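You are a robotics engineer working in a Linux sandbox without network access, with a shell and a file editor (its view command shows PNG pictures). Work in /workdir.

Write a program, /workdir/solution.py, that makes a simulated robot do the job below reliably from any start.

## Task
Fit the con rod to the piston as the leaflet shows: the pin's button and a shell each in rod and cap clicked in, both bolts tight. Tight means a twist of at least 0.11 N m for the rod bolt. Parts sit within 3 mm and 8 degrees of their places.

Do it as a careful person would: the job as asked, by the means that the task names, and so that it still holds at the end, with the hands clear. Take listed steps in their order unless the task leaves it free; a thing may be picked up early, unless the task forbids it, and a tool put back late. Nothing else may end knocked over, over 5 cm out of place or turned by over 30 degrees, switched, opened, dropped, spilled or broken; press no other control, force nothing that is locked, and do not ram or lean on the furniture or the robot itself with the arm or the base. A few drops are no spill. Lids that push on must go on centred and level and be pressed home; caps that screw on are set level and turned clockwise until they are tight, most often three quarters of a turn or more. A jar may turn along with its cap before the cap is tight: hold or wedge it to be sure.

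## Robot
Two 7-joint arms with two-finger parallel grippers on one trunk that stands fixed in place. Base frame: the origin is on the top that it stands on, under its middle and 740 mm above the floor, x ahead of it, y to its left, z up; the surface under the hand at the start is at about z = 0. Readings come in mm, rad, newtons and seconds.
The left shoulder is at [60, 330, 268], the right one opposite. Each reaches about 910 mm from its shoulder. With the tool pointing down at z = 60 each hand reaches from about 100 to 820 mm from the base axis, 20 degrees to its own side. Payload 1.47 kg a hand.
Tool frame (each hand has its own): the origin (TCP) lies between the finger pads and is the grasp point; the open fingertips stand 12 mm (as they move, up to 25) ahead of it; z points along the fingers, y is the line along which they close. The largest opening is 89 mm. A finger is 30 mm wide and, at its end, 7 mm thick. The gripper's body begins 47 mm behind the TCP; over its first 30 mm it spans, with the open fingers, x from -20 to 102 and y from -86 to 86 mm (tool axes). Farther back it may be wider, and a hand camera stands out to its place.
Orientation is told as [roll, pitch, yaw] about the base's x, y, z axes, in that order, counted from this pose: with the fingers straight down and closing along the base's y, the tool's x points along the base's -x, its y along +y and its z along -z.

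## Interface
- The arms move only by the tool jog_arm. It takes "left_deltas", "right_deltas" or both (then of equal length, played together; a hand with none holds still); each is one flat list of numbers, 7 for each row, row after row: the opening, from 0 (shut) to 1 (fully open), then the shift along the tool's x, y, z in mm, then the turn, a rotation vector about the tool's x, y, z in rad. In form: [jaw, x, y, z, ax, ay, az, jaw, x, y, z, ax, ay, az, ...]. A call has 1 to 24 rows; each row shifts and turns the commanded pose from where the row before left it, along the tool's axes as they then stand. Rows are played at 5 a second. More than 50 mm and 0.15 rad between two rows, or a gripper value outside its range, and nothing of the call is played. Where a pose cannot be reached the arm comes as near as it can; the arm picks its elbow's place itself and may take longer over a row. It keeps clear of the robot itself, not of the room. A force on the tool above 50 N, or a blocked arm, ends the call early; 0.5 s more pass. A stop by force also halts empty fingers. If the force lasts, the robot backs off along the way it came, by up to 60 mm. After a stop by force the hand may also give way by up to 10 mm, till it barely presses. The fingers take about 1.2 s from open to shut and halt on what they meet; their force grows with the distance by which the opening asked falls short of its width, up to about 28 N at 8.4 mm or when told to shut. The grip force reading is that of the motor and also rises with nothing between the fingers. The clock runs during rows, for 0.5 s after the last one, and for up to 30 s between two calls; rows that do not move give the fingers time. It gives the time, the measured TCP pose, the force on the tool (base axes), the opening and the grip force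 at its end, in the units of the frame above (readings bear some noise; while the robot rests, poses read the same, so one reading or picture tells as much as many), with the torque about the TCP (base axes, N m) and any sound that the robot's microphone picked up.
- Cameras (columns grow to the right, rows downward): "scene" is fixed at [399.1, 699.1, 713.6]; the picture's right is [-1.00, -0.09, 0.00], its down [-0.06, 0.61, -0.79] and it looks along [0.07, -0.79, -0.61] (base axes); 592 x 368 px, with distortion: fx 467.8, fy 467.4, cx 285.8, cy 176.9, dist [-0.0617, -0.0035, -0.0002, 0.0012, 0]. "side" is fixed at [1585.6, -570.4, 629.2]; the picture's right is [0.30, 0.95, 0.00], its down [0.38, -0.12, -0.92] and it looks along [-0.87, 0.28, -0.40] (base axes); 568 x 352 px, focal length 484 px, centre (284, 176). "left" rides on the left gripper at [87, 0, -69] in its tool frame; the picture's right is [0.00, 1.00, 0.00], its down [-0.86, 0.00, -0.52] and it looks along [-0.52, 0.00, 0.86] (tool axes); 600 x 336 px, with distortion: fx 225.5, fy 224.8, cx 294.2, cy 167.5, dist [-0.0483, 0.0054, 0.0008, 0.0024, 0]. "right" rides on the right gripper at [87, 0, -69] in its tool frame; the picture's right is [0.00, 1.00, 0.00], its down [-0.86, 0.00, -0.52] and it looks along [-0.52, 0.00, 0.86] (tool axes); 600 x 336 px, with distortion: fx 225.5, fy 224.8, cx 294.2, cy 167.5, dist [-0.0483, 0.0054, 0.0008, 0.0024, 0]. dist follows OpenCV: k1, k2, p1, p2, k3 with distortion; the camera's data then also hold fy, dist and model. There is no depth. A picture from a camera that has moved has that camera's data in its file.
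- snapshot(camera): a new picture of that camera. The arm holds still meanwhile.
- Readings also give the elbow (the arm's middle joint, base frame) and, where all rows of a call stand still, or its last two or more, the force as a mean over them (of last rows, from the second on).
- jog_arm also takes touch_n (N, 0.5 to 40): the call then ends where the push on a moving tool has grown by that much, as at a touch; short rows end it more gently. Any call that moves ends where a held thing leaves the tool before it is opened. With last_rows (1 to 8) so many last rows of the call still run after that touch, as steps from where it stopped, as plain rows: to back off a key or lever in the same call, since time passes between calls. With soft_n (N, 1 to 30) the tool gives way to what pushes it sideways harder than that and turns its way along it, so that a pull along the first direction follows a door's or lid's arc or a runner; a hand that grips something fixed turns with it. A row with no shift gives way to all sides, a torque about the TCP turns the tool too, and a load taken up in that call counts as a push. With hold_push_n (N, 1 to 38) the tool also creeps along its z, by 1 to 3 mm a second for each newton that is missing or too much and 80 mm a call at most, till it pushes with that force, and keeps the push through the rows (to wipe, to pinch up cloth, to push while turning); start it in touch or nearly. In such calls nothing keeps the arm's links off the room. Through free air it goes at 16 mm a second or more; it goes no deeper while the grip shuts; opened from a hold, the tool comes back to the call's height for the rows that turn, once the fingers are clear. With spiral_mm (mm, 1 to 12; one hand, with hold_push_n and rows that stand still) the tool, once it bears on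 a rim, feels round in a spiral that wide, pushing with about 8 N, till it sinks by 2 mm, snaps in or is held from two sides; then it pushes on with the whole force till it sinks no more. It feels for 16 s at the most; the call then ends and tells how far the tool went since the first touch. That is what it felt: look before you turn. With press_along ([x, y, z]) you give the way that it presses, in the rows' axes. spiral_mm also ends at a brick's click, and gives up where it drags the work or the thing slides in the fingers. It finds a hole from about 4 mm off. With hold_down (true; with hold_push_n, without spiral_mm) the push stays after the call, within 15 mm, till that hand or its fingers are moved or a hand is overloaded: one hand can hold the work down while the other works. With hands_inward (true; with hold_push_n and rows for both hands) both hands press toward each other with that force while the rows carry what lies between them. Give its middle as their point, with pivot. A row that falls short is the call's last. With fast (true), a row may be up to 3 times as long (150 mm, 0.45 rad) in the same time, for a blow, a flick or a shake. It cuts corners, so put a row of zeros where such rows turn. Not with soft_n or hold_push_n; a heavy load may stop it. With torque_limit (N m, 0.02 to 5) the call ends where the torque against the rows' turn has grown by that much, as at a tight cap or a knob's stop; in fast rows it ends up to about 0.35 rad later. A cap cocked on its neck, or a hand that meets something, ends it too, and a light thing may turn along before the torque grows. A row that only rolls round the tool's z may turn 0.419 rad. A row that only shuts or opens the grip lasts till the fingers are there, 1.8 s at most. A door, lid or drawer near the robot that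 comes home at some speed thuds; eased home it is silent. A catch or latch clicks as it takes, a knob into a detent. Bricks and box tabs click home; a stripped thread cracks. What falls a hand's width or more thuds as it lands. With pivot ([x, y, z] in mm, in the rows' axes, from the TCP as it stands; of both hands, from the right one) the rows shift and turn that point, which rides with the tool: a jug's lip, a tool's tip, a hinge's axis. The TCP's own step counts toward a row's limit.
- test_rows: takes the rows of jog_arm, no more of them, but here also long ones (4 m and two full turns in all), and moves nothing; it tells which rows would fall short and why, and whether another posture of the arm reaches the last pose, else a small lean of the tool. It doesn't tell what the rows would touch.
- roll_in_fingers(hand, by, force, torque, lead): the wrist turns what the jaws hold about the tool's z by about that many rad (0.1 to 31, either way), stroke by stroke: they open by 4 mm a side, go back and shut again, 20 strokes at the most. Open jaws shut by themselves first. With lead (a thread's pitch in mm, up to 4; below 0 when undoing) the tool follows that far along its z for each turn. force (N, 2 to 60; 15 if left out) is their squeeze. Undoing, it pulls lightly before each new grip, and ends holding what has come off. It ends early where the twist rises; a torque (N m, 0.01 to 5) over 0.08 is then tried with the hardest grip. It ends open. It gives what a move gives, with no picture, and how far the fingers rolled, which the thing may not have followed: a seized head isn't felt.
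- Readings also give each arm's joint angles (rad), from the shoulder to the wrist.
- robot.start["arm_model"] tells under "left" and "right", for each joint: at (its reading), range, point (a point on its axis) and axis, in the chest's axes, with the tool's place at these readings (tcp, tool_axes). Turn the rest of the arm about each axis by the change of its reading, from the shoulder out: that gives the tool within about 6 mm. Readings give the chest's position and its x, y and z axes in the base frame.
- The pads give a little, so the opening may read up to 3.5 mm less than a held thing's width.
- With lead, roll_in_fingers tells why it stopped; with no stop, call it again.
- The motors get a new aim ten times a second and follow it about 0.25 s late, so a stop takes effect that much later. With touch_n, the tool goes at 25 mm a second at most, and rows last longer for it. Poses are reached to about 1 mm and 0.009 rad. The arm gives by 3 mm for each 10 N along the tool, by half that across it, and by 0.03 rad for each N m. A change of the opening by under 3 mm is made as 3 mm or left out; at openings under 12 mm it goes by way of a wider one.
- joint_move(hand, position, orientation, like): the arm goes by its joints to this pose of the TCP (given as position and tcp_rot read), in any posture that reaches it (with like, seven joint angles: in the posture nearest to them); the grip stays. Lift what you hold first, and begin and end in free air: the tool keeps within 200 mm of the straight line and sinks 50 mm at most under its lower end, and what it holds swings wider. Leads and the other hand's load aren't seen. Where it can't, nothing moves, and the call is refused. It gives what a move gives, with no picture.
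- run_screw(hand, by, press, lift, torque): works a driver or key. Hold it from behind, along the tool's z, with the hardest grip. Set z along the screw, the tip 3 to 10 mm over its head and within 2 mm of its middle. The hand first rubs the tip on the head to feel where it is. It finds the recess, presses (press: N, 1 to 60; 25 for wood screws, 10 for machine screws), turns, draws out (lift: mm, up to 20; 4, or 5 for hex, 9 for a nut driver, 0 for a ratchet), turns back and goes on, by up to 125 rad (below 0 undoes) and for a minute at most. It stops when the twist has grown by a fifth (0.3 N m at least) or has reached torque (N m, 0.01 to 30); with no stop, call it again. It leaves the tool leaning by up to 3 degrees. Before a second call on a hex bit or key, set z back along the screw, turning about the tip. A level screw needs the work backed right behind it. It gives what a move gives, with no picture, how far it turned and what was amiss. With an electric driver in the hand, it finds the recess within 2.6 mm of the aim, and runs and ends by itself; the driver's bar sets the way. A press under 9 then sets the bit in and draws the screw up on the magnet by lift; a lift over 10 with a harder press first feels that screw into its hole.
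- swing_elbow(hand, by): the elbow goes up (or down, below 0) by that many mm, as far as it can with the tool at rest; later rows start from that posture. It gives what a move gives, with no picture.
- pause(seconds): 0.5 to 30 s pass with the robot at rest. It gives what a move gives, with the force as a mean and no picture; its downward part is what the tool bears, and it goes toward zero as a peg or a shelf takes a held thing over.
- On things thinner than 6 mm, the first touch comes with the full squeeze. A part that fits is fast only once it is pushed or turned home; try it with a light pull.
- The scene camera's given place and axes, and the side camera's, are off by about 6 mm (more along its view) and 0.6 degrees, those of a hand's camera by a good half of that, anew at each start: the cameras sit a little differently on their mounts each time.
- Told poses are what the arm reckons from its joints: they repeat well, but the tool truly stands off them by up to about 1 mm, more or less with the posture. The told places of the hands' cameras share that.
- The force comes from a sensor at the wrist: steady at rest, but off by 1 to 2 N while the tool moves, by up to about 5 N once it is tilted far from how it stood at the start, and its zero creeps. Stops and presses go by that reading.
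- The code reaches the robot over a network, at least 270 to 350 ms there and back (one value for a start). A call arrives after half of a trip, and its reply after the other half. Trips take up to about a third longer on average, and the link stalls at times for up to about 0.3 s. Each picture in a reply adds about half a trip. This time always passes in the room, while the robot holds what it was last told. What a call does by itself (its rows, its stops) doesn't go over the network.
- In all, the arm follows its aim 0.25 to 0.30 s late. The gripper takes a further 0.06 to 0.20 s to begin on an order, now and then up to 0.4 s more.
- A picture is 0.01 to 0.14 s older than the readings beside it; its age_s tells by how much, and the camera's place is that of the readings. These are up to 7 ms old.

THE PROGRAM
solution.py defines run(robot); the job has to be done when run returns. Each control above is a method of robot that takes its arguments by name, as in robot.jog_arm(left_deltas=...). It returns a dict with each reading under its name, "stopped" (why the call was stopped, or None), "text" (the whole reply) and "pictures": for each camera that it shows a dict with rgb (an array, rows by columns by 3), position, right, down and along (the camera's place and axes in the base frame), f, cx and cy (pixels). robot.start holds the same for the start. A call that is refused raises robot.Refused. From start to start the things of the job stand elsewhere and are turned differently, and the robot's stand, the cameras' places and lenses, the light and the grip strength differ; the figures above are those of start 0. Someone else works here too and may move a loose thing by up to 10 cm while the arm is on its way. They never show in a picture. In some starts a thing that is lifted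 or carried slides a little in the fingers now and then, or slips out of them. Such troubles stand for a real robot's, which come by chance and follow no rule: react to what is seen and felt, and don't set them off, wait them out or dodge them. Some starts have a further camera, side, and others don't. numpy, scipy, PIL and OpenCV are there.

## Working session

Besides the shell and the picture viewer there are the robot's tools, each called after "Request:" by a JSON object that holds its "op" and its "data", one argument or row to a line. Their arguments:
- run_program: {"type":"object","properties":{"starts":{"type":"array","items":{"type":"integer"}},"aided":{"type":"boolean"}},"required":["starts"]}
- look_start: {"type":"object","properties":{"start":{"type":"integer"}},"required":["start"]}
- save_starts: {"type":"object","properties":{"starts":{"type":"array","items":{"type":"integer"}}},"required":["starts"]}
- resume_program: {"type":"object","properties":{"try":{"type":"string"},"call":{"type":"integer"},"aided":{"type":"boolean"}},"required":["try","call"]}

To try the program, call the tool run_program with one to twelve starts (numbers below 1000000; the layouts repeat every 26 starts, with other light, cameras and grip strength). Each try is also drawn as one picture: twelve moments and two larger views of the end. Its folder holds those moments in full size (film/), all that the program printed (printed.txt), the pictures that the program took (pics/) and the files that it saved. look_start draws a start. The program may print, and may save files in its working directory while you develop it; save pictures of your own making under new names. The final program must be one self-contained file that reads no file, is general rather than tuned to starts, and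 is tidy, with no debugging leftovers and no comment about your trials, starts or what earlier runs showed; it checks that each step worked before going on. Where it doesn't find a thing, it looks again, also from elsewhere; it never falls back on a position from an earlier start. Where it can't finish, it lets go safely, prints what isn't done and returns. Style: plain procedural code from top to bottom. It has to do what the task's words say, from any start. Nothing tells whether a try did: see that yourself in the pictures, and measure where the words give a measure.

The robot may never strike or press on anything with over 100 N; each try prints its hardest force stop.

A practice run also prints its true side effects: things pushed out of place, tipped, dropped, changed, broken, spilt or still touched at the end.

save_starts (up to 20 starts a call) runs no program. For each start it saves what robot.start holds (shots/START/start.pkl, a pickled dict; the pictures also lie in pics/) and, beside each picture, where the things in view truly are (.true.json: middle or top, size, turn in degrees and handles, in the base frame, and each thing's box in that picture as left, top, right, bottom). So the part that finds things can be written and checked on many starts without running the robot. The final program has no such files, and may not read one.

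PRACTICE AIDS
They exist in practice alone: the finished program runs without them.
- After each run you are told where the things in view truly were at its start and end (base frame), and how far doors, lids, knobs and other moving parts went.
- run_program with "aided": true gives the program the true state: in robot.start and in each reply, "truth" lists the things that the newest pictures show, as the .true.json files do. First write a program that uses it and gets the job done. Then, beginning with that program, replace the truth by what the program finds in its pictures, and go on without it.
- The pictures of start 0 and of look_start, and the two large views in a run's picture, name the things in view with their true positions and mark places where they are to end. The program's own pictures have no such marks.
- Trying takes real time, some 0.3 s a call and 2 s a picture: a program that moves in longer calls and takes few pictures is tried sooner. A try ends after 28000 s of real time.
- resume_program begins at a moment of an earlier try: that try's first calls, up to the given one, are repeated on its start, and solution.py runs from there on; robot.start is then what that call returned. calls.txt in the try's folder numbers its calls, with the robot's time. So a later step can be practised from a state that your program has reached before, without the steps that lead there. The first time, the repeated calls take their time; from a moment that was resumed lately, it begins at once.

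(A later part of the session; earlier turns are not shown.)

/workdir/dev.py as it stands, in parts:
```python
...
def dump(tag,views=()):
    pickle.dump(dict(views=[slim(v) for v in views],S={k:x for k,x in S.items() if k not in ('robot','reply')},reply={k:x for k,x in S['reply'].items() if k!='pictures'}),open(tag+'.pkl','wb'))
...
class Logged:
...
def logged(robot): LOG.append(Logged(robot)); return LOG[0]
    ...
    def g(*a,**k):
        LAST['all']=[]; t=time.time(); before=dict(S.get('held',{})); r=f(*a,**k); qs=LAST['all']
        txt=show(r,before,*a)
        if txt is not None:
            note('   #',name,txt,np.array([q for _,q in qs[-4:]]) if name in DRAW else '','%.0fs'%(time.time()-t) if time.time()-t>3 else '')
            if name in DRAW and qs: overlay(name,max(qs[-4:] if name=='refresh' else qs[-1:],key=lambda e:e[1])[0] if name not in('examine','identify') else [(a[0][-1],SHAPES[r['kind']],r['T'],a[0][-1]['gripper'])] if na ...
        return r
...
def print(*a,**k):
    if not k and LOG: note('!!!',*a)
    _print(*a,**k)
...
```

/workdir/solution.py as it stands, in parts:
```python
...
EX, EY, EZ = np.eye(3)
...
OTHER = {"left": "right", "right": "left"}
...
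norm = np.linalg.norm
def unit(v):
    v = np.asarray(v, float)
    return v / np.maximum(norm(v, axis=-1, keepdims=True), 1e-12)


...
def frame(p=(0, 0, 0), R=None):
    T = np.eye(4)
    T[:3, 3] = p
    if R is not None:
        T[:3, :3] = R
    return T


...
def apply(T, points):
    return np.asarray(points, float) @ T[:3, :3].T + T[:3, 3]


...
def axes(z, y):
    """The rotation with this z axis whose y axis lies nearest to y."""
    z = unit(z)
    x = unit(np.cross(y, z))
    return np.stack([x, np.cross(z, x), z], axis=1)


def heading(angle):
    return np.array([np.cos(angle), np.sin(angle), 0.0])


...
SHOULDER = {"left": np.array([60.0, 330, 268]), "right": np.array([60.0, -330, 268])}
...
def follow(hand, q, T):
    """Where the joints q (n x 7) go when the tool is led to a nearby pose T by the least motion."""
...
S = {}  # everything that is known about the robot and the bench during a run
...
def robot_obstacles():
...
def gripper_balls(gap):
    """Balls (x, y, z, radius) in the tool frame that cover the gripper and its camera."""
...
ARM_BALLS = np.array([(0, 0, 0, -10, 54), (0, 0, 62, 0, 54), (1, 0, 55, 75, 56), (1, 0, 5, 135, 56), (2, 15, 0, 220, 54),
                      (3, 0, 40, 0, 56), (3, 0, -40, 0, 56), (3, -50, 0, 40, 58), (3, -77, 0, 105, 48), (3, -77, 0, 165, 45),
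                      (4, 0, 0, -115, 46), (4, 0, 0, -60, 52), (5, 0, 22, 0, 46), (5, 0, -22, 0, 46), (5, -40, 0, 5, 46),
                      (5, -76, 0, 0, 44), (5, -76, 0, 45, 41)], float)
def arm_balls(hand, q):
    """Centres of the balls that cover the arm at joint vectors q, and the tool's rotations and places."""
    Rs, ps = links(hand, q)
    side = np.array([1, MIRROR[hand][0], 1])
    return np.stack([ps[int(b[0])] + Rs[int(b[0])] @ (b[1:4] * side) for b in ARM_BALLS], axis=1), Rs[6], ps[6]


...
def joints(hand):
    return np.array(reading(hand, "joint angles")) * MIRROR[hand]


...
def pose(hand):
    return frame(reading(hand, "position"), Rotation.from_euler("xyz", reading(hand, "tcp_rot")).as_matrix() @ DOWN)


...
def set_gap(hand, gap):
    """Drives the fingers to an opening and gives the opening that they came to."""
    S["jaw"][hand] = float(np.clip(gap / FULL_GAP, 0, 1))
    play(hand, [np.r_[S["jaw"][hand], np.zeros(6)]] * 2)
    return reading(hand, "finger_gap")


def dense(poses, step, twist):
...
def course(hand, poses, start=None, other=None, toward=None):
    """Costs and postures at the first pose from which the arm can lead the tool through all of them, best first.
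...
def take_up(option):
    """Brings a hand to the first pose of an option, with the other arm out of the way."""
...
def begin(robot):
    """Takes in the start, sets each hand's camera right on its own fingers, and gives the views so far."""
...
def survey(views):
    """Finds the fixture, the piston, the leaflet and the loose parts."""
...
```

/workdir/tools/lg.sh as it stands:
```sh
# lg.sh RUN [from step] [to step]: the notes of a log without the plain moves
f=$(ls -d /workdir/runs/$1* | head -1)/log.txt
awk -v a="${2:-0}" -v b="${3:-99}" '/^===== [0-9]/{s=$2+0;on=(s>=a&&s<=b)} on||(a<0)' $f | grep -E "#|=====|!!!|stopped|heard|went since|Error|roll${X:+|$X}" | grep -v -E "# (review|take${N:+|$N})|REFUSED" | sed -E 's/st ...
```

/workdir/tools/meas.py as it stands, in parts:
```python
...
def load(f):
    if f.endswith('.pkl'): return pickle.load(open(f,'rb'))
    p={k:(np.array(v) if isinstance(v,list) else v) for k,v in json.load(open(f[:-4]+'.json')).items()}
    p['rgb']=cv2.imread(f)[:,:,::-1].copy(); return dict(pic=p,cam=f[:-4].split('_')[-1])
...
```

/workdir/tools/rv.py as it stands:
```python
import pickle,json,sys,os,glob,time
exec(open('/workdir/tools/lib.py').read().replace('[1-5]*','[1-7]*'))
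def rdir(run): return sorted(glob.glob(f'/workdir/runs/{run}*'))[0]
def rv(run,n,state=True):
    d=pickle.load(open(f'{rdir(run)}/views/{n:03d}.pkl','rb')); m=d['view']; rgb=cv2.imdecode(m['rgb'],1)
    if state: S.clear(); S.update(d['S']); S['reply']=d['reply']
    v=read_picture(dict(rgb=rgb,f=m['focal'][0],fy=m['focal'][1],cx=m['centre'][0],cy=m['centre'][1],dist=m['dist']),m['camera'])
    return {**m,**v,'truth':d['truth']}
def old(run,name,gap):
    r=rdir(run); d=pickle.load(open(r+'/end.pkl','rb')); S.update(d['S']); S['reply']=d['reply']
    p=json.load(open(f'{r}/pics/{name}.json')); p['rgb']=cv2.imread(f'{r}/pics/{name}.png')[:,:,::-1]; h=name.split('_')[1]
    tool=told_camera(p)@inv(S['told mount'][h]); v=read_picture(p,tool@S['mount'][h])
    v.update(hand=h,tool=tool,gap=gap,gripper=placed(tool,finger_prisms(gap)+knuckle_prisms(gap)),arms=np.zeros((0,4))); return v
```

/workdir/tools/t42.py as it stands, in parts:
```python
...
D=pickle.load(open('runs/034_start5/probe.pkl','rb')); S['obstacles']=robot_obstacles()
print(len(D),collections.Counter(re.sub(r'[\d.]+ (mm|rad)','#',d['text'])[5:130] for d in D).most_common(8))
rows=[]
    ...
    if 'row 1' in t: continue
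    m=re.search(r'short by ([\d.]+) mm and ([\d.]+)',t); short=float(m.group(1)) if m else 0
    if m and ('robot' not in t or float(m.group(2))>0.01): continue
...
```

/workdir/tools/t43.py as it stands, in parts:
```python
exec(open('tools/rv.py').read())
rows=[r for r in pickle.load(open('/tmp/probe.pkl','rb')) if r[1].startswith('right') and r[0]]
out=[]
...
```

```bash
cd /workdir && cat src/55_look.py && grep -n "obstacles" src/40_fit.py src/57_find.py
```

```text
# ----------------------------------------------------------------------------------------------
# Taking pictures and finding the fixture
# ----------------------------------------------------------------------------------------------
BENCH_LOW, BENCH_HIGH = np.array([-660.0, -248.0]), np.array([600.0, 500.0])  # in the fixture's frame


def told_camera(picture):
    return frame(picture["position"], axes(picture["along"], picture["down"]))


def gripper_prisms(hand):
    gap = reading(hand, "finger_gap")
    return placed(pose(hand), finger_prisms(gap) + knuckle_prisms(gap))


def hand_view(hand, picture):
    view = read_picture(picture, pose(hand) @ S["mount"][hand])
    gap = reading(hand, "finger_gap")
    gripper = gripper_prisms(hand) + (gripper_prisms(OTHER[hand]) if gap_between(*map(pose, HANDS))[0] < 200 else [])
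    view.update(hand=hand, tool=pose(hand), gap=gap, gripper=gripper, arms=np.concatenate([whole_arm(OTHER[hand]), whole_arm(hand)[:12]]))
    return view


def look(hand):
    return hand_view(hand, S["robot"].snapshot(camera=hand)["pictures"][hand])


def mount_ways(view, shifts, turns):
    return freedoms(view["camera"][:3, 3], view["tool"][:3, :3], (shifts,) * 3, (turns,) * 3)


def finger_sight(view, ways):
    return view, shape(finger_prisms(view["gap"]), 0.8), view["tool"], ways, placed(view["tool"], knuckle_prisms(view["gap"]))


def correct_mount(views, move):
    """Corrects a hand's camera by the move that its first view took for the things that it shows."""
    view = views[0]
    S["mount"][view["hand"]] = mount = inv(displaced(view["tool"], move)) @ view["camera"]
    for view in views:
        view["camera"] = view["tool"] @ mount


def calibrate_on_fingers(views):
    """Finds how a hand's camera sits on its mount from pictures of the hand's own fingers."""
    sights = [finger_sight(view, mount_ways(view, 4, 0.4)) for view in views]
    amount, _ = max((align(sights, True) for _ in range(5)), key=lambda found: found[1])
    correct_mount(views, amount @ sights[0][3])


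def calibrate_on_fixture(views, F):
    """Fits the fixture's pose and both cameras' mounts together, and tells how well they fit."""
    for search in (True, False, False):
        if search:
            F = fit(views, SHAPES["fixture"], F, freedoms(F[:3, 3], np.eye(3), (6, 6, 0), (0, 0, 1.5)), placed(F, PRISMS["piston"]))[0]
        own = np.zeros((15, 6))
        own[12:] = freedoms(F[:3, 3], np.eye(3), (3, 3, 0), (0, 0, 0.5))
        sights, firsts = [], {}
        for view in views:
            ways = np.zeros((15, 6))
            ways[6 * HANDS.index(view["hand"]):][:6] = mount_ways(view, 1.5, 0.4)
            firsts.setdefault(view["hand"], ways)
            sights += [finger_sight(view, ways), (view, SHAPES["fixture"], F, ways + own, view["gripper"] + placed(F, PRISMS["piston"]))]
        amount, quality = align(sights, False)
        F = displaced(F, amount @ own)
        for hand, ways in firsts.items():
            correct_mount([view for view in views if view["hand"] == hand], amount @ ways)
    return F, quality


def colours(view):
    """Where a picture is blue, and how green and how bright it is (as logarithms)."""
    r, g, b = np.moveaxis(cv2.GaussianBlur(view["rgb"], (0, 0), 0.7) + 4, 2, 0)
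    return (b > 1.1 * g + 2) & (g > 1.08 * r + 3), np.log(g / r), np.log(r + g + b)


def best_place(evidence, marks, angles):
    """The pose on the bench at which the marks (x, y, z, layer) gather the most evidence, and how much.

    Evidence is a list of views, each with its layers: pictures of what speaks for a mark and against it."""
    step, pad, size = 6.0, 75, (150, 290)
    grid = np.stack(np.meshgrid(np.arange(-pad, size[0] + pad), np.arange(-pad, size[1] + pad) - size[1] // 2, indexing="ij"), axis=2) * step
    votes = {(z, layer): sum(sample(layers[layer], project(view, np.dstack([grid, np.full(grid.shape[:2], z)]))) for view, layers in evidence)
             for z, layer in {mark[2:] for mark in marks}}
    found = []
    for angle in angles:
        cells = pad + np.round(apply(turn(EZ, angle), np.array(marks)[:, :3]) / step).astype(int)
        score = sum(votes[mark[2:]][i:i + size[0], j:j + size[1]] for mark, (i, j, _) in zip(marks, cells))
        i, j = np.unravel_index(score.argmax(), score.shape)
        found.append((shift(*grid[pad + i, pad + j]) @ turn(EZ, angle), score[i, j] / len(marks)))
    return max(found, key=lambda entry: entry[1])


def rough_fixture(views):
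    """The fixture's pose from where the pictures show the blue of its posts and holders."""
    marks = [(s * x, 0, z, 0) for s in SIDES for x, z in ((64, 60), (64, 100), (64, 140), (64, 175), (45, 175))]
    marks += [(0, s * 48, 15, 0) for s in SIDES] + [(x, 45, 5, 0) for x in (190, 250, 310, -420, -355, -290)]
    away = [cv2.distanceTransform((~colours(view)[0]).astype(np.uint8), cv2.DIST_L2, 3) for view in views]
    return best_place([(view, [np.exp(-(np.minimum(d, 30) / 6) ** 2) - 0.35]) for view, d in zip(views, away)], marks, rad(np.arange(0, 360, 2)))


def view_options(target, distance, slants=(0, 25, 45), azimuths=np.arange(0, 360, 45)):
    """Tool poses from which a hand's camera looks at a point."""
    found = []
    for slant in rad(slants):
        for azimuth in rad(azimuths):
            ahead = np.sin(slant) * heading(azimuth) - np.cos(slant) * EZ
            down = np.cos(slant) * heading(azimuth) + np.sin(slant) * EZ
            for side in SIDES if slant else (1,):
                T = frame(target - distance * ahead, axes(ahead, side * down)) @ inv(S["told mount"]["right"])
                room, height = tool_room([T], gripper_balls(FULL_GAP))
                if min(room[0] - 15, height[0] - S["unknown height"] - 15) > 0:
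                    found.append({"poses": [T], "cost": 2.5 * abs(slant - rad(slants[0])) + max(1 - room[0] / 60, 0)})
    return found


def view_from(option):
    hand = take_up(option)
    if hand in S["held"]:
        return examine(hand)
    if reading(hand, "finger_gap") < FULL_GAP - 4:
        set_gap(hand, FULL_GAP)
    return look(hand)


def tour(targets, height):
    """Views of these points from above, as far as they can be reached."""
    hands = list(S["held"]) or HANDS
    options = [cheapest(view_options(target, height) + view_options(target, height + 120, (40, 55)), hands) for target in targets]
    views = []
    for option in sorted(filter(None, options), key=lambda o: o["hand"]):
        try:
            views.append(view_from(cheapest([option], [option["hand"]]) or option))
        except Trouble as trouble:
            print("a view is left out:", trouble)
    return views


def set_fixture(F):
    S["F"] = F
    S["obstacles"].update(bench_obstacles(F))
src/57_find.py:15:    found = [p for name in (*robot_obstacles(), "cartons") for solid in S["obstacles"][name] for p in solid_prisms(solid)]
src/57_find.py:205:    S["obstacles"] = {name: solids for name, solids in S["obstacles"].items() if not name.startswith("loose")}
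src/57_find.py:206:    S["obstacles"].update({part["name"]: boxes(part["kind"], part["T"]) for part in S["loose"]})
```

```bash
cd /workdir && cat src/57_find.py
```

```text
# ----------------------------------------------------------------------------------------------
# Finding the loose parts
# ----------------------------------------------------------------------------------------------
def solid_prisms(solid):
    """An obstacle as prisms, in slices so that it still shows where it reaches behind a camera."""
    T, half, radius = solid
    levels = np.linspace(-half[2], half[2], int(half[2] / 25) + 2)
    return placed(T, [tube(*zs, radius) if radius else cuboid(*zip(-half[:2], half[:2]), zs) for zs in zip(levels, levels[1:])])


def standing(skip=()):
    """Prisms of all that stands on the bench for good, or has been fitted, and can hide a part."""
    found = [p for name in (*robot_obstacles(), "cartons") for solid in S["obstacles"][name] for p in solid_prisms(solid)]
    return found + [p for name, (kind, T) in S["fitted"].items() if name not in skip for p in placed(T, PRISMS[kind])]


def arm_mask(view):
    mask = silhouette(view, view["gripper"])
    depth = apply(inv(view["camera"]), view["arms"][:, :3])[:, 2]
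    for ball in view["arms"][depth > view["arms"][:, 3]]:
        across = axes(ball[:3] - view["camera"][:3, 3], EY + 0.3 * EX)[:, :2]
        cv2.fillConvexPoly(mask, np.round(project(view, ball[:3] + circle(ball[3] + 4) @ across.T)).astype(np.int32), 1)
    return mask


def read_bench(view):
    """Adds to a view which pixels show free bench top, and how much each differs from the mat (0 to 1)."""
    blue, green, bright = colours(view)
    rows, columns = green.shape
    pixels = np.stack(np.meshgrid(np.arange(0, columns, 4), np.arange(0, rows, 4)), axis=2) + 1.5
    spots = apply(inv(S["F"]), sight(view, pixels, 0))[..., :2]
    bench = np.all((spots > BENCH_LOW) & (spots < BENCH_HIGH), axis=2).astype(np.uint8)
    covered = cv2.dilate(arm_mask(view) | silhouette(view, standing()), np.ones((5, 5), np.uint8))
    free = (cv2.resize(bench, None, fx=4, fy=4, interpolation=cv2.INTER_NEAREST)[:rows, :columns] > 0) & (covered == 0)
    mat = free & ~blue & (green > 0.6 * np.median(green[free])) if free.any() else free
    usual = []
    for layer in (green, bright):
        small = [cv2.resize((mat * a).astype(np.float32), None, fx=0.25, fy=0.25, interpolation=cv2.INTER_AREA) for a in (layer, 1)]
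        total, share = (cv2.GaussianBlur(a, (0, 0), 3.5) + 0.01 * cv2.GaussianBlur(a, (0, 0), 15) + 1e-5 * a.mean() for a in small)
        usual.append(cv2.resize(total / np.maximum(share, 1e-12), (columns, rows)))
    greyer = np.clip(((usual[0] - green) / np.maximum(usual[0], 0.15) - 0.25) / 0.5, 0, 1)
    lit = np.clip((np.abs(bright - usual[1]) - 0.2) / 0.5, 0, 1)
    view.update(free=free.astype(np.float32), green=green, shade=bright - usual[1], foreign=((1 - (1 - greyer) * (1 - lit)) * free * ~blue).astype(np.float32))
    return view


def find_leaflet(views):
    """The leaflet's pose, from a pale board that has the green mat before it and beside it, and how well that fits."""
    evidence = []
    for view in map(read_bench, views):
        usual = np.percentile(view["green"][view["free"] > 0], 75) if view["free"].any() else 1.0
        mat = np.clip(view["green"] / usual * 4 - 1.5, 0, 1).astype(np.float32)
        evidence.append((view, [(1 - mat) * view["free"] - 2 * mat, (2 * mat - 1) * view["free"]]))
    marks = [(x, -95 + 0.72 * z, z, 0) for x in (-200, -100, 0, 100, 200) for z in (10, 80, 160, 250)]
    marks += [(x, -108, 0, 1) for x in np.arange(-200, 201, 40)] + [(s * 222, y, 0, 1) for s in SIDES for y in (-100, -80)]
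    ahead = np.arctan2(S["F"][1, 0], S["F"][0, 0])
    T, score = best_place(evidence, marks, ahead + rad(np.arange(-50, 51, 2)))
    return fit(views, SHAPES["leaflet"], T, freedoms(T[:3, 3], np.eye(3), (5, 5, 0), (0, 0, 1.2)))[0], score


def surface_points(kind):
    """Points spread over a part's surface, in its own frame."""
    found = []
    for p in PRISMS[kind]:
        grid = np.stack(np.meshgrid(*[np.arange(a + 0.7, b, 1.5) for a, b in zip(p["a"].min(axis=0), p["a"].max(axis=0))]), axis=2).reshape(-1, 2)
        grid = grid[within(p, grid)]
        levels = np.linspace(p["low"] + 0.5, p["high"] - 0.5, int((p["high"] - p["low"]) / 1.5) + 1)
        found.append(apply(p["T"], np.c_[np.tile(grid, (len(levels), 1)), np.repeat(levels, len(grid))]))
    found = np.concatenate(found)
    return found[RANDOM.permutation(len(found))[:2500]]


POINTS = {kind: surface_points(kind) for kind in RESTS}
SIZE = {kind: norm(POINTS[kind] - MIDDLE[kind], axis=1).max() for kind in RESTS}


def stencil(view, kind, T, scale):
    """A part's outline in a view shrunk by scale, with a band round it, and the pixel of its first corner."""
    pixels = (project(view, apply(T, POINTS[kind])) + 0.5) / scale - 0.5
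    corner = np.floor(pixels.min(axis=0)).astype(int) - 4
    cells = np.round(pixels - corner).astype(int)
    inside = np.zeros(cells.max(axis=0)[::-1] + 5, np.uint8)
    inside[cells[:, 1], cells[:, 0]] = 1
    inside = cv2.morphologyEx(inside, cv2.MORPH_CLOSE, np.ones((3, 3), np.uint8))
    return inside.astype(np.float32), (cv2.dilate(inside, np.ones((7, 7), np.uint8)) - inside).astype(np.float32), corner


def cut(image, first, size):
    return sample(image, np.stack(np.meshgrid(np.arange(size[0]), np.arange(size[1])), axis=2) + first)


def guesses(view, wanted, near=None, radius=0.0):
    """Poses at which parts of the wanted kinds and rests would explain a patch that differs from the mat."""
    labels, _ = ndimage.label(ndimage.binary_closing(view["foreign"] > 0.5, iterations=2))
    found = []
    for number, box in enumerate(ndimage.find_objects(labels), 1):
        pixels = np.argwhere(labels[box] == number)[:, ::-1] + [box[1].start, box[0].start]
        spot = sight(view, pixels.mean(axis=0), 12)
        ray = spot - view["camera"][:3, 3]
        grain = (ray @ view["camera"][:3, 2]) / view["focal"][0]
        if grain > 2.6 or -ray[2] < 0.45 * norm(ray) or (near is not None and norm((spot - near)[:2]) > radius + 40):
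            continue
        scale = max(1.0, 1.5 / grain)
        shrunk = [cv2.resize(view[name], None, fx=1 / scale, fy=1 / scale, interpolation=cv2.INTER_AREA) for name in ("foreign", "free")]
        low, high = pixels.min(axis=0) / scale, pixels.max(axis=0) / scale
        for kind, rest in wanted:
            lying, period, rarity = RESTS[kind][rest]
            span = 1.3 * SIZE[kind] / grain / scale + 8
            first = np.minimum(low - span, high - 1.7 * span).astype(int)
            seen, known = (cut(image, first, np.maximum(high + span, low + 1.7 * span) - first) for image in shrunk)
            tries = []
            for angle in rad(np.arange(0, period or 1, 10 if SIZE[kind] > 28 else 15)):
                T = turn(EZ, angle) @ lying
                T = moved(T, (spot - apply(T, MIDDLE[kind])) * [1, 1, 0])
                inside, band, corner = stencil(view, kind, T, scale)
                if not 0.2 < len(pixels) / scale ** 2 / inside.sum() < (60 if rarity < 1 else 3) or np.any(np.greater(inside.shape, seen.shape)):
                    break
                hit, spill, shown = (cv2.matchTemplate(a, b, cv2.TM_CCORR) for a, b in ((seen, inside), (seen, band), (known, inside)))
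                overlap = hit / (0.7 * shown + 0.3 * inside.sum() + spill)
                row, column = np.unravel_index(overlap.argmax(), overlap.shape)
                middle = apply(T, MIDDLE[kind])
                there = sight(view, project(view, middle) + (first + [column, row] - corner) * scale, middle[2])
                tries.append({"overlap": overlap[row, column], "kind": kind, "rest": rest, "T": moved(T, there - middle)})
            found += sorted(tries, key=lambda guess: -guess["overlap"])[:1]
    return [guess for guess in found if guess["overlap"] > 0.3]


def centre(part):
    return apply(part["T"], MIDDLE[part["kind"]])


def looks(views, part):
    """How well a part covers what differs from the mat, how much of it is seen, and how red and how bright it is."""
    sums = np.zeros(5)
    for view in views:
        if framed(view, project(view, centre(part)), 0):
            scale = max(1.0, 250 / norm(centre(part) - view["camera"][:3, 3]))
            inside, band, corner = stencil(view, part["kind"], part["T"], scale)
            area = (np.stack(np.meshgrid(*[np.arange(n) for n in inside.shape[::-1]]), axis=2) + corner + 0.5) * scale - 0.5
            foreign, free, green, shade = (sample(view[name], area) for name in ("foreign", "free", "green", "shade"))
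            hit = foreign * inside
            sums += np.array([hit.sum(), (free * inside).sum(), (foreign * band).sum(), (hit * green).sum(), (hit * shade).sum()]) * scale ** 2
    hit, shown, spill, green, shade = sums
    return hit / (shown + spill + 5), shown, -green / (hit + 1), shade / (hit + 1)


def judge(views, part):
    """The part fitted to the views that show it, with a score from 0 to 1; None if they show too little of it."""
    views = [view for view in views if framed(view, project(view, centre(part)), -10)]
    if looks(views, part)[1] < 25:
        return None
    model = SHAPES[part["kind"]]
    level = fit(views, model, part["T"], freedoms(centre(part), np.eye(3), (2, 2, 0.7), (0, 0, 5)))
    leaning = fit(views, model, level[0], freedoms(centre(part), np.eye(3), (1, 1, 1.5), (5, 5, 3)))
    T, quality = leaning if leaning[1] > level[1] + 0.05 else level
    return {**part, "T": T, "score": quality * likeness(views, {**part, "T": T})}


def identify(views, part):
    """Like judge, but unless the part fits very well as it is, it is tried in all the ways that it can lie."""
    kind, best = part["kind"], judge(views, part)
    if not best or best["score"] > 0.45:
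        return best
    ahead, target = (best["T"] @ inv(RESTS[kind][part["rest"]][0]))[:3, 0], project(views[-1], apply(best["T"], POINTS[kind])).mean(axis=0)
    for rest, (lying, period, _) in enumerate(RESTS[kind]):
        for angle in rad(np.arange(0, period or 1, 15 if SIZE[kind] < 20 else 180)):
            T = turn(EZ, angle + np.arctan2(ahead[1], ahead[0])) @ lying
            middle = apply(T, POINTS[kind].mean(axis=0))
            guess = {**part, "rest": rest, "T": moved(T, sight(views[-1], target, middle[2]) - middle)}
            other = judge(views, guess) if likeness(views, guess) > best["score"] else None
            best = other if other and other["score"] > best["score"] + 0.02 else best
    return best


def likeness(views, part):
    overlap, shown, red, shade = looks(views, part)
    (usual_red, usual_shade), rarity = TINTS[part["kind"]], RESTS[part["kind"]][part["rest"]][2]
    tint = np.exp(-((red - usual_red) / 0.25) ** 2 - ((shade - usual_shade) / 0.7 / (1 + rarity)) ** 2)
    return overlap * tint * shown / (shown + 25) * (1 - 0.15 * rarity)


def clashing(views, a, b):
    """Whether two parts claim the same patch, on the bench or in all the views that show them."""
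    if norm(centre(a) - centre(b)) > SIZE[a["kind"]] + SIZE[b["kind"]] + 40:
        return False
    points = [apply(part["T"], POINTS[part["kind"]][:400]) for part in (a, b)]

    def shared(flats):
        gaps = cdist(*[flat[:, :2] for flat in flats])
        return max(np.mean(gaps.min(axis=0) < 3), np.mean(gaps.min(axis=1) < 3))

    seen = [shared([sight(view, project(view, p), 0) for p in points]) for view in views if framed(view, project(view, centre(a)), 0)]
    return shared(points) > 0.25 or min(seen, default=0) > 0.6


def boxes(kind, T):
    return [block(T @ p["T"], (*p["a"].min(axis=0), p["low"]), (*p["a"].max(axis=0), p["high"])) for p in PRISMS[kind]]


def set_loose(parts):
    kinds = [part["kind"] for part in parts]
    S["loose"] = [{**part, "name": f"loose {part['kind']} {kinds[:number].count(part['kind'])}"} for number, part in enumerate(parts)]
    S["obstacles"] = {name: solids for name, solids in S["obstacles"].items() if not name.startswith("loose")}
    S["obstacles"].update({part["name"]: boxes(part["kind"], part["T"]) for part in S["loose"]})


def review(views, near=None, radius=0.0):
    """Brings the list of loose parts up to date with these views, near a point or all over the bench."""
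    views = [read_bench(view) for view in views]
    wanted = [(kind, rest) for kind in set(S["to fit"]) for rest, (_, _, rarity) in enumerate(RESTS[kind]) if rarity < 1 or kind in S["dropped"]]
    fresh = []
    for guess in sorted((g for view in views for g in guesses(view, wanted, near, radius)), key=lambda g: -g["overlap"]):
        if not any((g["kind"], g["rest"]) == (guess["kind"], guess["rest"]) and norm(centre(g) - centre(guess)) < 6 for g in fresh):
            fresh.append(guess)
    found, kept = [], []
    for part in S["loose"]:
        close = near is not None and norm((centre(part) - near)[:2]) < radius
        found.append(close and judge(views, part) or {**part, "score": min(part["score"], 0.25)})
    for like, guess in sorted(((likeness(views, guess), guess) for guess in fresh), key=lambda entry: -entry[0]):
        if like > 0.22 and not any(part["score"] > 0.7 * like and clashing(views, part, guess) for part in found):
            found += filter(None, [judge(views, guess)])
    for part in sorted(found, key=lambda p: -p["score"] * SIZE[p["kind"]] ** 0.25):
        same = sum(other["kind"] == part["kind"] for other in kept)
        if part["score"] > 0.1 and same < S["to fit"].count(part["kind"]) and not any(clashing(views, part, other) for other in kept):
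            kept.append(part)
    set_loose(kept)
```

```bash
cd /workdir && cat src/[1-7]*.py dev.py > solution.py && cat >> solution.py <<'E'
def run(robot):
    lr=logged(robot); survey(begin(lr)); out=[]
    rng=np.random.default_rng(1)
    for hand,side in (('right','left'),('left','left')):
        n=0; base=SHOULDER[side]*[1,1,0]
        for trial in range(300):
            z=unit((rng.normal()*.15,rng.normal()*.15,-1)); R=axes(z,rng.normal(size=3))
            a=rng.uniform(-0.9,0.3); height=rng.uniform(120,260)
            T=frame(base+270*heading(a)+height*EZ,R); T2=frame(base+210*heading(a)+height*EZ,R)
            c,q=course(hand,[T,T2])
            if not len(q) or c[0]>7: continue
            try: take_up(dict(hand=hand,postures=q[rng.integers(len(q))//2:]))
            except Trouble: continue
            gap=set_gap(hand,(0,24,24,40)[n%4]); here=pose(hand)
            for k in range(8):
                b=a+rng.uniform(-.3,.3); hh=height+rng.uniform(-40,40)
                via,goal=base+230*heading(b)+hh*EZ,base+rng.uniform(60,90)*heading(b)+hh*EZ
                rows=[np.r_[S['jaw'][hand],(b-a)@here[:3,:3],0,0,0] for a,b in ((here[:3,3],via),(via,goal))]
                r=robot.test_rows(**{hand+'_deltas':np.ravel(rows).tolist()})
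                out.append(dict(hand=hand,here=here,q=joints(hand),other=joints(OTHER[hand]),gap=gap,via=via,goal=goal,text=r['text']))
            n+=1; pickle.dump(out,open('probe.pkl','wb'))
            if n>=14: break
E
cat > tools/t44.py <<'E'
exec(open('tools/rv.py').read())
import re,collections
D=pickle.load(open(rdir(sys.argv[1])+'/probe.pkl','rb')); S['obstacles']=robot_obstacles()
print(len(D),collections.Counter(re.sub(r'[\d.]+ (mm|rad)','#',d['text'])[25:90] for d in D).most_common(8))
rows=[]
for d in D:
    t=d['text']; h=d['hand']
    if 'row 1' in t: continue
    m=re.search(r'short by ([\d.]+) mm and ([\d.]+)',t); short=float(m.group(1)) if m else 0
    if not m or ('meet' not in t or float(m.group(2))>0.01): continue
    p=d['goal']+short*unit(d['via']-d['goal']); T=frame(p,d['here'][:3,:3]); q=d['q'][None]
    for X in dense([d['here'],frame(d['via'],T[:3,:3]),T],15,.1): q,_=follow(h,q,X)
    c,R,_=arm_balls(h,q); g=gripper_balls(d['gap']); G=np.r_[np.c_[apply(T,g[:,:3]),g[:,3]],np.c_[c[0],ARM_BALLS[:,4]][7:]]
    names=[str(b.round().astype(int).tolist()) for b in g]+['arm%d'%i for i in range(7,17)]
    o=np.c_[arm_balls(OTHER[h],d['other'][None])[0][0],ARM_BALLS[:,4]] if h=='right' else np.c_[c[0],ARM_BALLS[:,4]][:5]
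    gaps=cdist(G[:,:3],o[:,:3])-G[:,3:]-o[:,3]; i=np.unravel_index(gaps.argmin(),gaps.shape)
    ped=(np.hypot(*(G[:,:2]-(60,330)).T)-G[:,3])[G[:,2]<225]
    rows.append((h,names[i[0]] if 'arm' in names[i[0]] else 'tool%d'%G[i[0],3],i[1],round(gaps.min()),round(ped.min()-71) if len(ped) else 99,round(norm(p[:2]-(60,330))),'other' in t))
for key in sorted({r[:3] for r in rows}): print(key,sorted(r[3:] for r in rows if r[:3]==key)[:12])
E
```

```text
(no output)
```

Request:
{"op": "run_program", "data": {
  "starts": [5]
}}

```text
start 5: the program ran to its end; ended at 550 s after 481 calls; force stops 0; side effects: none; picture: runs/035_start5/film.png
truly, at the start (base frame, mm): con rod middle [642.0, -225.0, 12.0], turned 45.0 degrees; gudgeon pin middle [312.0, 0.0, 26.0], turned 135.0 degrees; rod cap middle [345.0, -321.0, 17.0], turned 172.0 degrees; ring dowel middle [370.0, -31.0, 8.0], turned 153.0 degrees; ring dowel middle [203.0, 47.0, 8.0], turned 76.0 degrees; pin button middle [272.0, -98.0, 10.0], turned 55.0 degrees; copper bearing shell middle [391.0, -408.0, 13.0], turned 142.0 degrees; bright bearing shell middle [514.0, -89.0, 13.0], turned 100.0 degrees; rod bolt middle [205.0, 130.0, 6.0], turned 89.0 degrees; rod bolt middle [201.0, -157.0, 6.0], turned -97.0 degrees; slipper piston middle [382.0, -184.0, 45.0], turned 135.0 degrees; leaflet middle [398.0, -631.0, 133.0], turned 129.0 degrees
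truly, at the end (base frame, mm): con rod middle [642.0, -225.0, 12.0], turned 45.0 degrees; gudgeon pin middle [312.0, 0.0, 26.0], turned 135.0 degrees; rod cap middle [345.0, -321.0, 17.0], turned 172.0 degrees; ring dowel middle [370.0, -31.0, 8.0], turned 153.0 degrees; ring dowel middle [203.0, 47.0, 8.0], turned 76.0 degrees; pin button middle [272.0, -98.0, 10.0], turned 55.0 degrees; copper bearing shell middle [391.0, -408.0, 13.0], turned 142.0 degrees; bright bearing shell middle [514.0, -89.0, 13.0], turned 100.0 degrees; rod bolt middle [205.0, 130.0, 6.0], turned 89.0 degrees; rod bolt middle [201.0, -157.0, 6.0], turned -97.0 degrees; leaflet middle [398.0, -631.0, 133.0], turned 129.0 degrees
```

```bash
cd /workdir && python3 tools/t44.py 035 | sed 's/True/T/g; s/False/F/g; s/np.int64//g; s/, /,/g'
```

```text
224 [("t: row 2 (row 2: the arm would meet the robot's body; short by # ",112),('rt: row 2 (row 2: the arm would meet the other arm; short by # an',107),('rt: row 1,2 (row 1: the arm is stretched; short by # and #; no c',3),('',1),("rt: row 2 (row 2: the arm would meet the robot's body; short by #",1)]
('left','arm7',(4)) [(-20,16,125,F),(-19,-4,113,F),(-19,19,122,F),(-19,33,125,F),(-18,-4,111,F),(-18,3,121,F),(-16,1,115,F),(-16,4,114,F),(-16,30,122,F),(-15,33,124,F),(-14,18,118,F),(-14,33,121,F)]
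('left','tool16',(1)) [(-2,49,147,F),(-2,82,169,F),(0,46,134,F),(2,81,169,F),(5,87,177,F)]
('left','tool37',(1)) [(-5,25,140,F),(2,35,147,F)]
('left','tool8',(1)) [(1,99,140,F),(4,99,142,F)]
('right','arm12',(1)) [(-3,18,196,T),(-1,4,194,T),(14,14,182,T)]
('right','arm15',(1)) [(-2,39,213,T)]
('right','arm16',(1)) [(9,24,184,T)]
('right','tool10',(0)) [(19,44,139,T)]
('right','tool10',(1)) [(11,68,152,T),(14,60,150,T),(15,24,126,T),(15,43,149,T),(15,44,150,T),(16,32,137,T),(19,22,127,T),(19,45,153,T),(19,47,154,T),(19,55,160,T),(21,13,119,T)]
('right','tool15',(0)) [(8,77,166,T),(14,72,162,T),(19,99,131,T)]
('right','tool15',(1)) [(-2,99,165,T),(8,144,231,T),(9,86,172,T),(10,-13,166,T)]
('right','tool16',(1)) [(-2,32,117,T),(0,6,140,T),(0,48,136,T),(1,51,136,T),(2,9,144,T),(3,27,142,T),(4,31,149,T),(4,37,150,T),(4,44,130,T),(4,46,132,T),(4,48,141,T),(5,8,140,T)]
('right','tool17',(1)) [(3,19,107,T),(4,24,111,T),(7,57,154,T),(7,99,120,T),(8,79,162,T),(9,99,102,T),(10,33,120,T),(11,45,143,T),(12,44,139,T),(14,53,142,T),(14,54,150,T),(16,44,144,T)]
('right','tool3',(1)) [(4,99,110,T),(8,99,107,T)]
('right','tool31',(0)) [(9,26,131,T),(19,0,116,T)]
('right','tool31',(1)) [(3,29,143,T),(3,45,151,T),(5,-4,114,T),(5,3,121,T),(5,16,153,T),(8,-4,109,T),(8,52,148,T),(8,80,167,T),(13,84,170,T)]
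('right','tool37',(1)) [(1,37,168,T),(1,40,161,T),(3,31,168,T),(6,17,153,T),(10,8,143,T),(10,24,167,T),(14,21,162,T)]
('right','tool4',(1)) [(15,99,96,T)]
('right','tool41',(1)) [(3,35,185,T),(9,12,172,T)]
('right','tool8',(1)) [(12,99,97,T)]
```

```bash
cd /workdir && W=170 sh tools/lg.sh 033_start19 0 3 | head -60 | cut -c1-170; awk '/^===== 2 /{on=1} on' runs/033_start19/log.txt | grep -B8 -m1 "found no way" | cut -c1-200
```

```text
===== 0 the rod in the piston call 47 127s
 # identify rod 0 0.33 [186 184 11.] [0 0 0.] TRUE [-0.1 0.1 0.6] tilt 90/90 [0.68 0.68 0.44 0.49] 
 # identify rod 0 0.25 [186 184 11.] [-0.1 0 -0 ] TRUE [0 0.1 0.6] tilt 90/90 [0.36 0.39 0.15 0.15] 
!!! the rod in the piston: the fingers did not get hold of the rod; trying again
 # identify rod 0 0.33 [186 184 12.] [ 0 -0 -0.1] TRUE [-0 0 0.2] tilt 90/90 [0.68 0.68 0.45 0.53] 
 # identify rod 0 0.25 [186 184 12.] [ 0.2 -0.2 -0.2] TRUE [-0.2 0.2 0.4] tilt 90/90 [0.37 0.41 0.15 0.15] 
!!! the rod in the piston: the fingers did not get hold of the rod; trying again
 # identify rod 0 0.32 [186 184 12.] [ 0 -0.1 -0.3] TRUE [ 0.1 -0 0.1] tilt 90/90 [0.66 0.67 0.43 0.51] 
 # identify rod 0 0.23 [186 184 12.] [-0 -0.1 0.3] TRUE [ 0.1 0.1 -0.2] tilt 90/90 [0.36 0.4 0.15 0.15] 
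!!! the rod in the piston: the fingers did not get hold of the rod; trying again
 # identify rod 0 0.33 [186 184 12.] [ 0 -0 -0.1] TRUE [-0.3 0.2 0.4] tilt 90/90 [0.69 0.68 0.47 0.53] 
 # identify rod 0 0.26 [186 184 11.] [-0.2 -0 -0.1] TRUE [-0.1 0.3 0.6] tilt 90/90 [0.38 0.41 0.14 0.15] 
!!! the rod in the piston: the fingers did not get hold of the rod; trying again
 # identify rod 0 0.33 [186 184 12.] [ 0 -0.1 -0.2] TRUE [0 0 0.4] tilt 90/90 [0.68 0.69 0.46 0.52] 
 # identify rod 0 0.26 [186 184 11.] [ 0.2 -0.1 -0.1] TRUE [-0.1 0.1 0.5] tilt 90/90 [0.37 0.42 0.15 0.15] 
!!! the rod in the piston: the fingers did not get hold of the rod; trying again
 # identify rod 0 0.33 [186 184 12.] [-0 0 -0.1] TRUE [-0.1 0 0.3] tilt 90/90 [0.57 0.59 0.11 0.11] 
 # identify rod 0 0.33 [186 184 11.] [-0.1 0.1 -0.3] TRUE [-0 -0.1 0.6] tilt 90/90 [0.57 0.58 0.12 0.12] 
 # examine rod [-0.2 -0.3 -0.2 -0.1 -0.1 -0.2] TRUE [-0.4 0.3 -0.4] tilt 90/90 [0.55 0.55 0.55 0.55] 
 # fetch left 5.0 [-0.99 0 -0.12] 19s
 # examine rod [-6 -0 1.4 0.1 1.8 0.8] TRUE [-0 0.2 -0.7] tilt 2/2 [0.2 0.42 0.44 0.43] 5s
 # refresh [ 0.13 -0 0.2 ] [0.46 0.46] 
 # examine rod [-0 -0 0 0 0 0.] TRUE [-0 0.2 -0.1] tilt 0/0 [0.43 0.43 0.43 0.43] 
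 # refresh [-0.12 -0.05 -0.02] [0.45 0.45] 
188 l l: 17 touc: 6 [227.4 -49.4 107.6] f [0.1 0.9 -6.1] g 26.4 row 17 touch 
 # insert rod [ 0 0 -0.] 49s
 # refresh [-0.27 0.54 -0.19] [0.76 0.77] 
204 r r: 12 touc: 4 [210.0 -49.1 198.2] f [-0.1 0.3 0.5] g 0.0 row 9 touch 
 # press rod 0.3 64s
===== 1 the pin call 205 323s
 # identify pin 0 0.42 [ 130 -230 26.] [ 0.1 0 -0.1] TRUE [0.4 0.5 0.3] tilt 90/90 [0.61 0.61 0.38 0.4 ] 
 # identify pin 0 0.38 [ 130 -229 25.] [ 0.1 0.1 -0.4] TRUE [0.3 0.4 0.7] tilt 90/90 [0.39 0.4 0.11 0.16] 
 # examine pin [ 0.1 -0 0.2 0.1 -1 -0.2] TRUE [ 0.6 -0.7 -1.2] tilt 90/89 [0.6] 
 # fetch right 4.2 [ 0.66 0.65 -0.38] 20s
227 joint r [228.2 -487.0 143.6] f [0.3 1.1 -0.2] g 0.0 stopped the held thing left the tool; the commanded pose is now the measured one [heard: thud] dq 0.09
!!! the pin: the pin has left the fingers; trying again
 # identify pin 1 0.48 [ 286 -369 12.] [ 0.1 0.1 -0.2] TRUE [-0.3 -1.1 0.5] tilt 90/90 [0.67 0.69] 
 # identify pin 1 0.43 [ 286 -369 11.] [-0.1 0.1 -0.1] TRUE [-0.2 -1.2 0.6] tilt 90/90 [0.26 0.25 0.62 0.64] 
 # examine pin [ 0 -0.1 -0.1 -0 0.1 -0.1] TRUE [ 1.5 -0.4 -0.5] tilt 90/90 [0.71] 
 # fetch right 6.3 [ 0.21 0.49 -0.84] 23s
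 # examine pin [-0.4 0 -0.5 0 -0.1 0 ] TRUE [ 0.8 0.2 -1 ] tilt 90/90 [0.49 0.49 0.51 0.51] 
 # refresh [ 0.73 -0.46 -0.88] [0.58 0.58] 
272 r r: 17 touc: 6 [133.3 -59.1 67.3] f [0.8 3.0 -0.7] g 23.2 row 13 touch 
273 r r: 2 hold: 8 spir: 2.5 pres: [-0.98 -0.0 0.21] [156.5 -58.1 69.3] f [-9.7 -0.4 -0.4] g 23.2 [the right tool went since the first touch: [0.4 1.4 1.9]] 
 # insert pin [ 0 0 17.1] 102s
!!! the pin: the left arm found no way; trying again
!!! the pin: the left arm found no way; trying again
 # refresh [0.03 0.11 0.5 ] [0.49 0.5 ] 
317 l l: 15 touc: 8 [151.1 -48.6 53.8] f [-1.7 -1.9 1.3] g 0.0 row 10 touch 
 # press pin 0.5 30s
===== 2 the pins button call 318 613s
 # identify button 0 0.61 [380 68 10.] [-0 -0.4 -0.4] TRUE [ 0.2 -1 -0.2] tilt 0/0 [0.82 0.83] 
 # identify button 0 0.51 [380 67 8.] [-0.1 -1.4 -1.8] TRUE [0.3 0.5 1.5] tilt 0/0 [0.69 0.72] 
 # examine button [-0.2 0 -0.2 -0.1 0.4 0 ] TRUE [-0.5 -0.1 -1.1] tilt 0/0 [0.55 0.61 0.61 0.62] 
 # fetch left 4.2 [ 0.7 0.61 -0.36] 34s
!!! the pins button: the left arm found no way; trying again
 # fetch left 4.2 [ 0.7 0.61 -0.36] 
!!! the pins button: the left arm found no way; trying again
 # fetch left 4.4 [ 0.7 0.61 -0.36] 
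!!! the pins button: the left arm found no way; trying again
346 jog_a l l: 1 [379.5 73.0 89.6] f [0.1 -0.2 -0.8] g 40.0  
347 jog_a l l: 13 touc: 5 [379.9 73.0 39.3] f [0.0 -0.1 -0.8] g 40.0  
348 jog_a l l: 2 [379.9 73.1 39.4] f [0.0 0.1 -0.9] g 23.6  
349 jog_a l l: 7 [379.2 73.1 107.6] f [0.3 -0.3 -1.3] g 23.6  
350 snapshot left
  # examine button [-0.2 0. -0.2 -0.1 0.4 0. ] TRUE [-0.5 -0.1 -1.1] tilt 0/0 [0.55 0.61 0.61 0.62] 
  # take button left [0] 3.9 32s
  # fetch left 4.2 [ 0.7  0.61 -0.36] 34s
!!! the pins button: the left arm found no way; trying again
```

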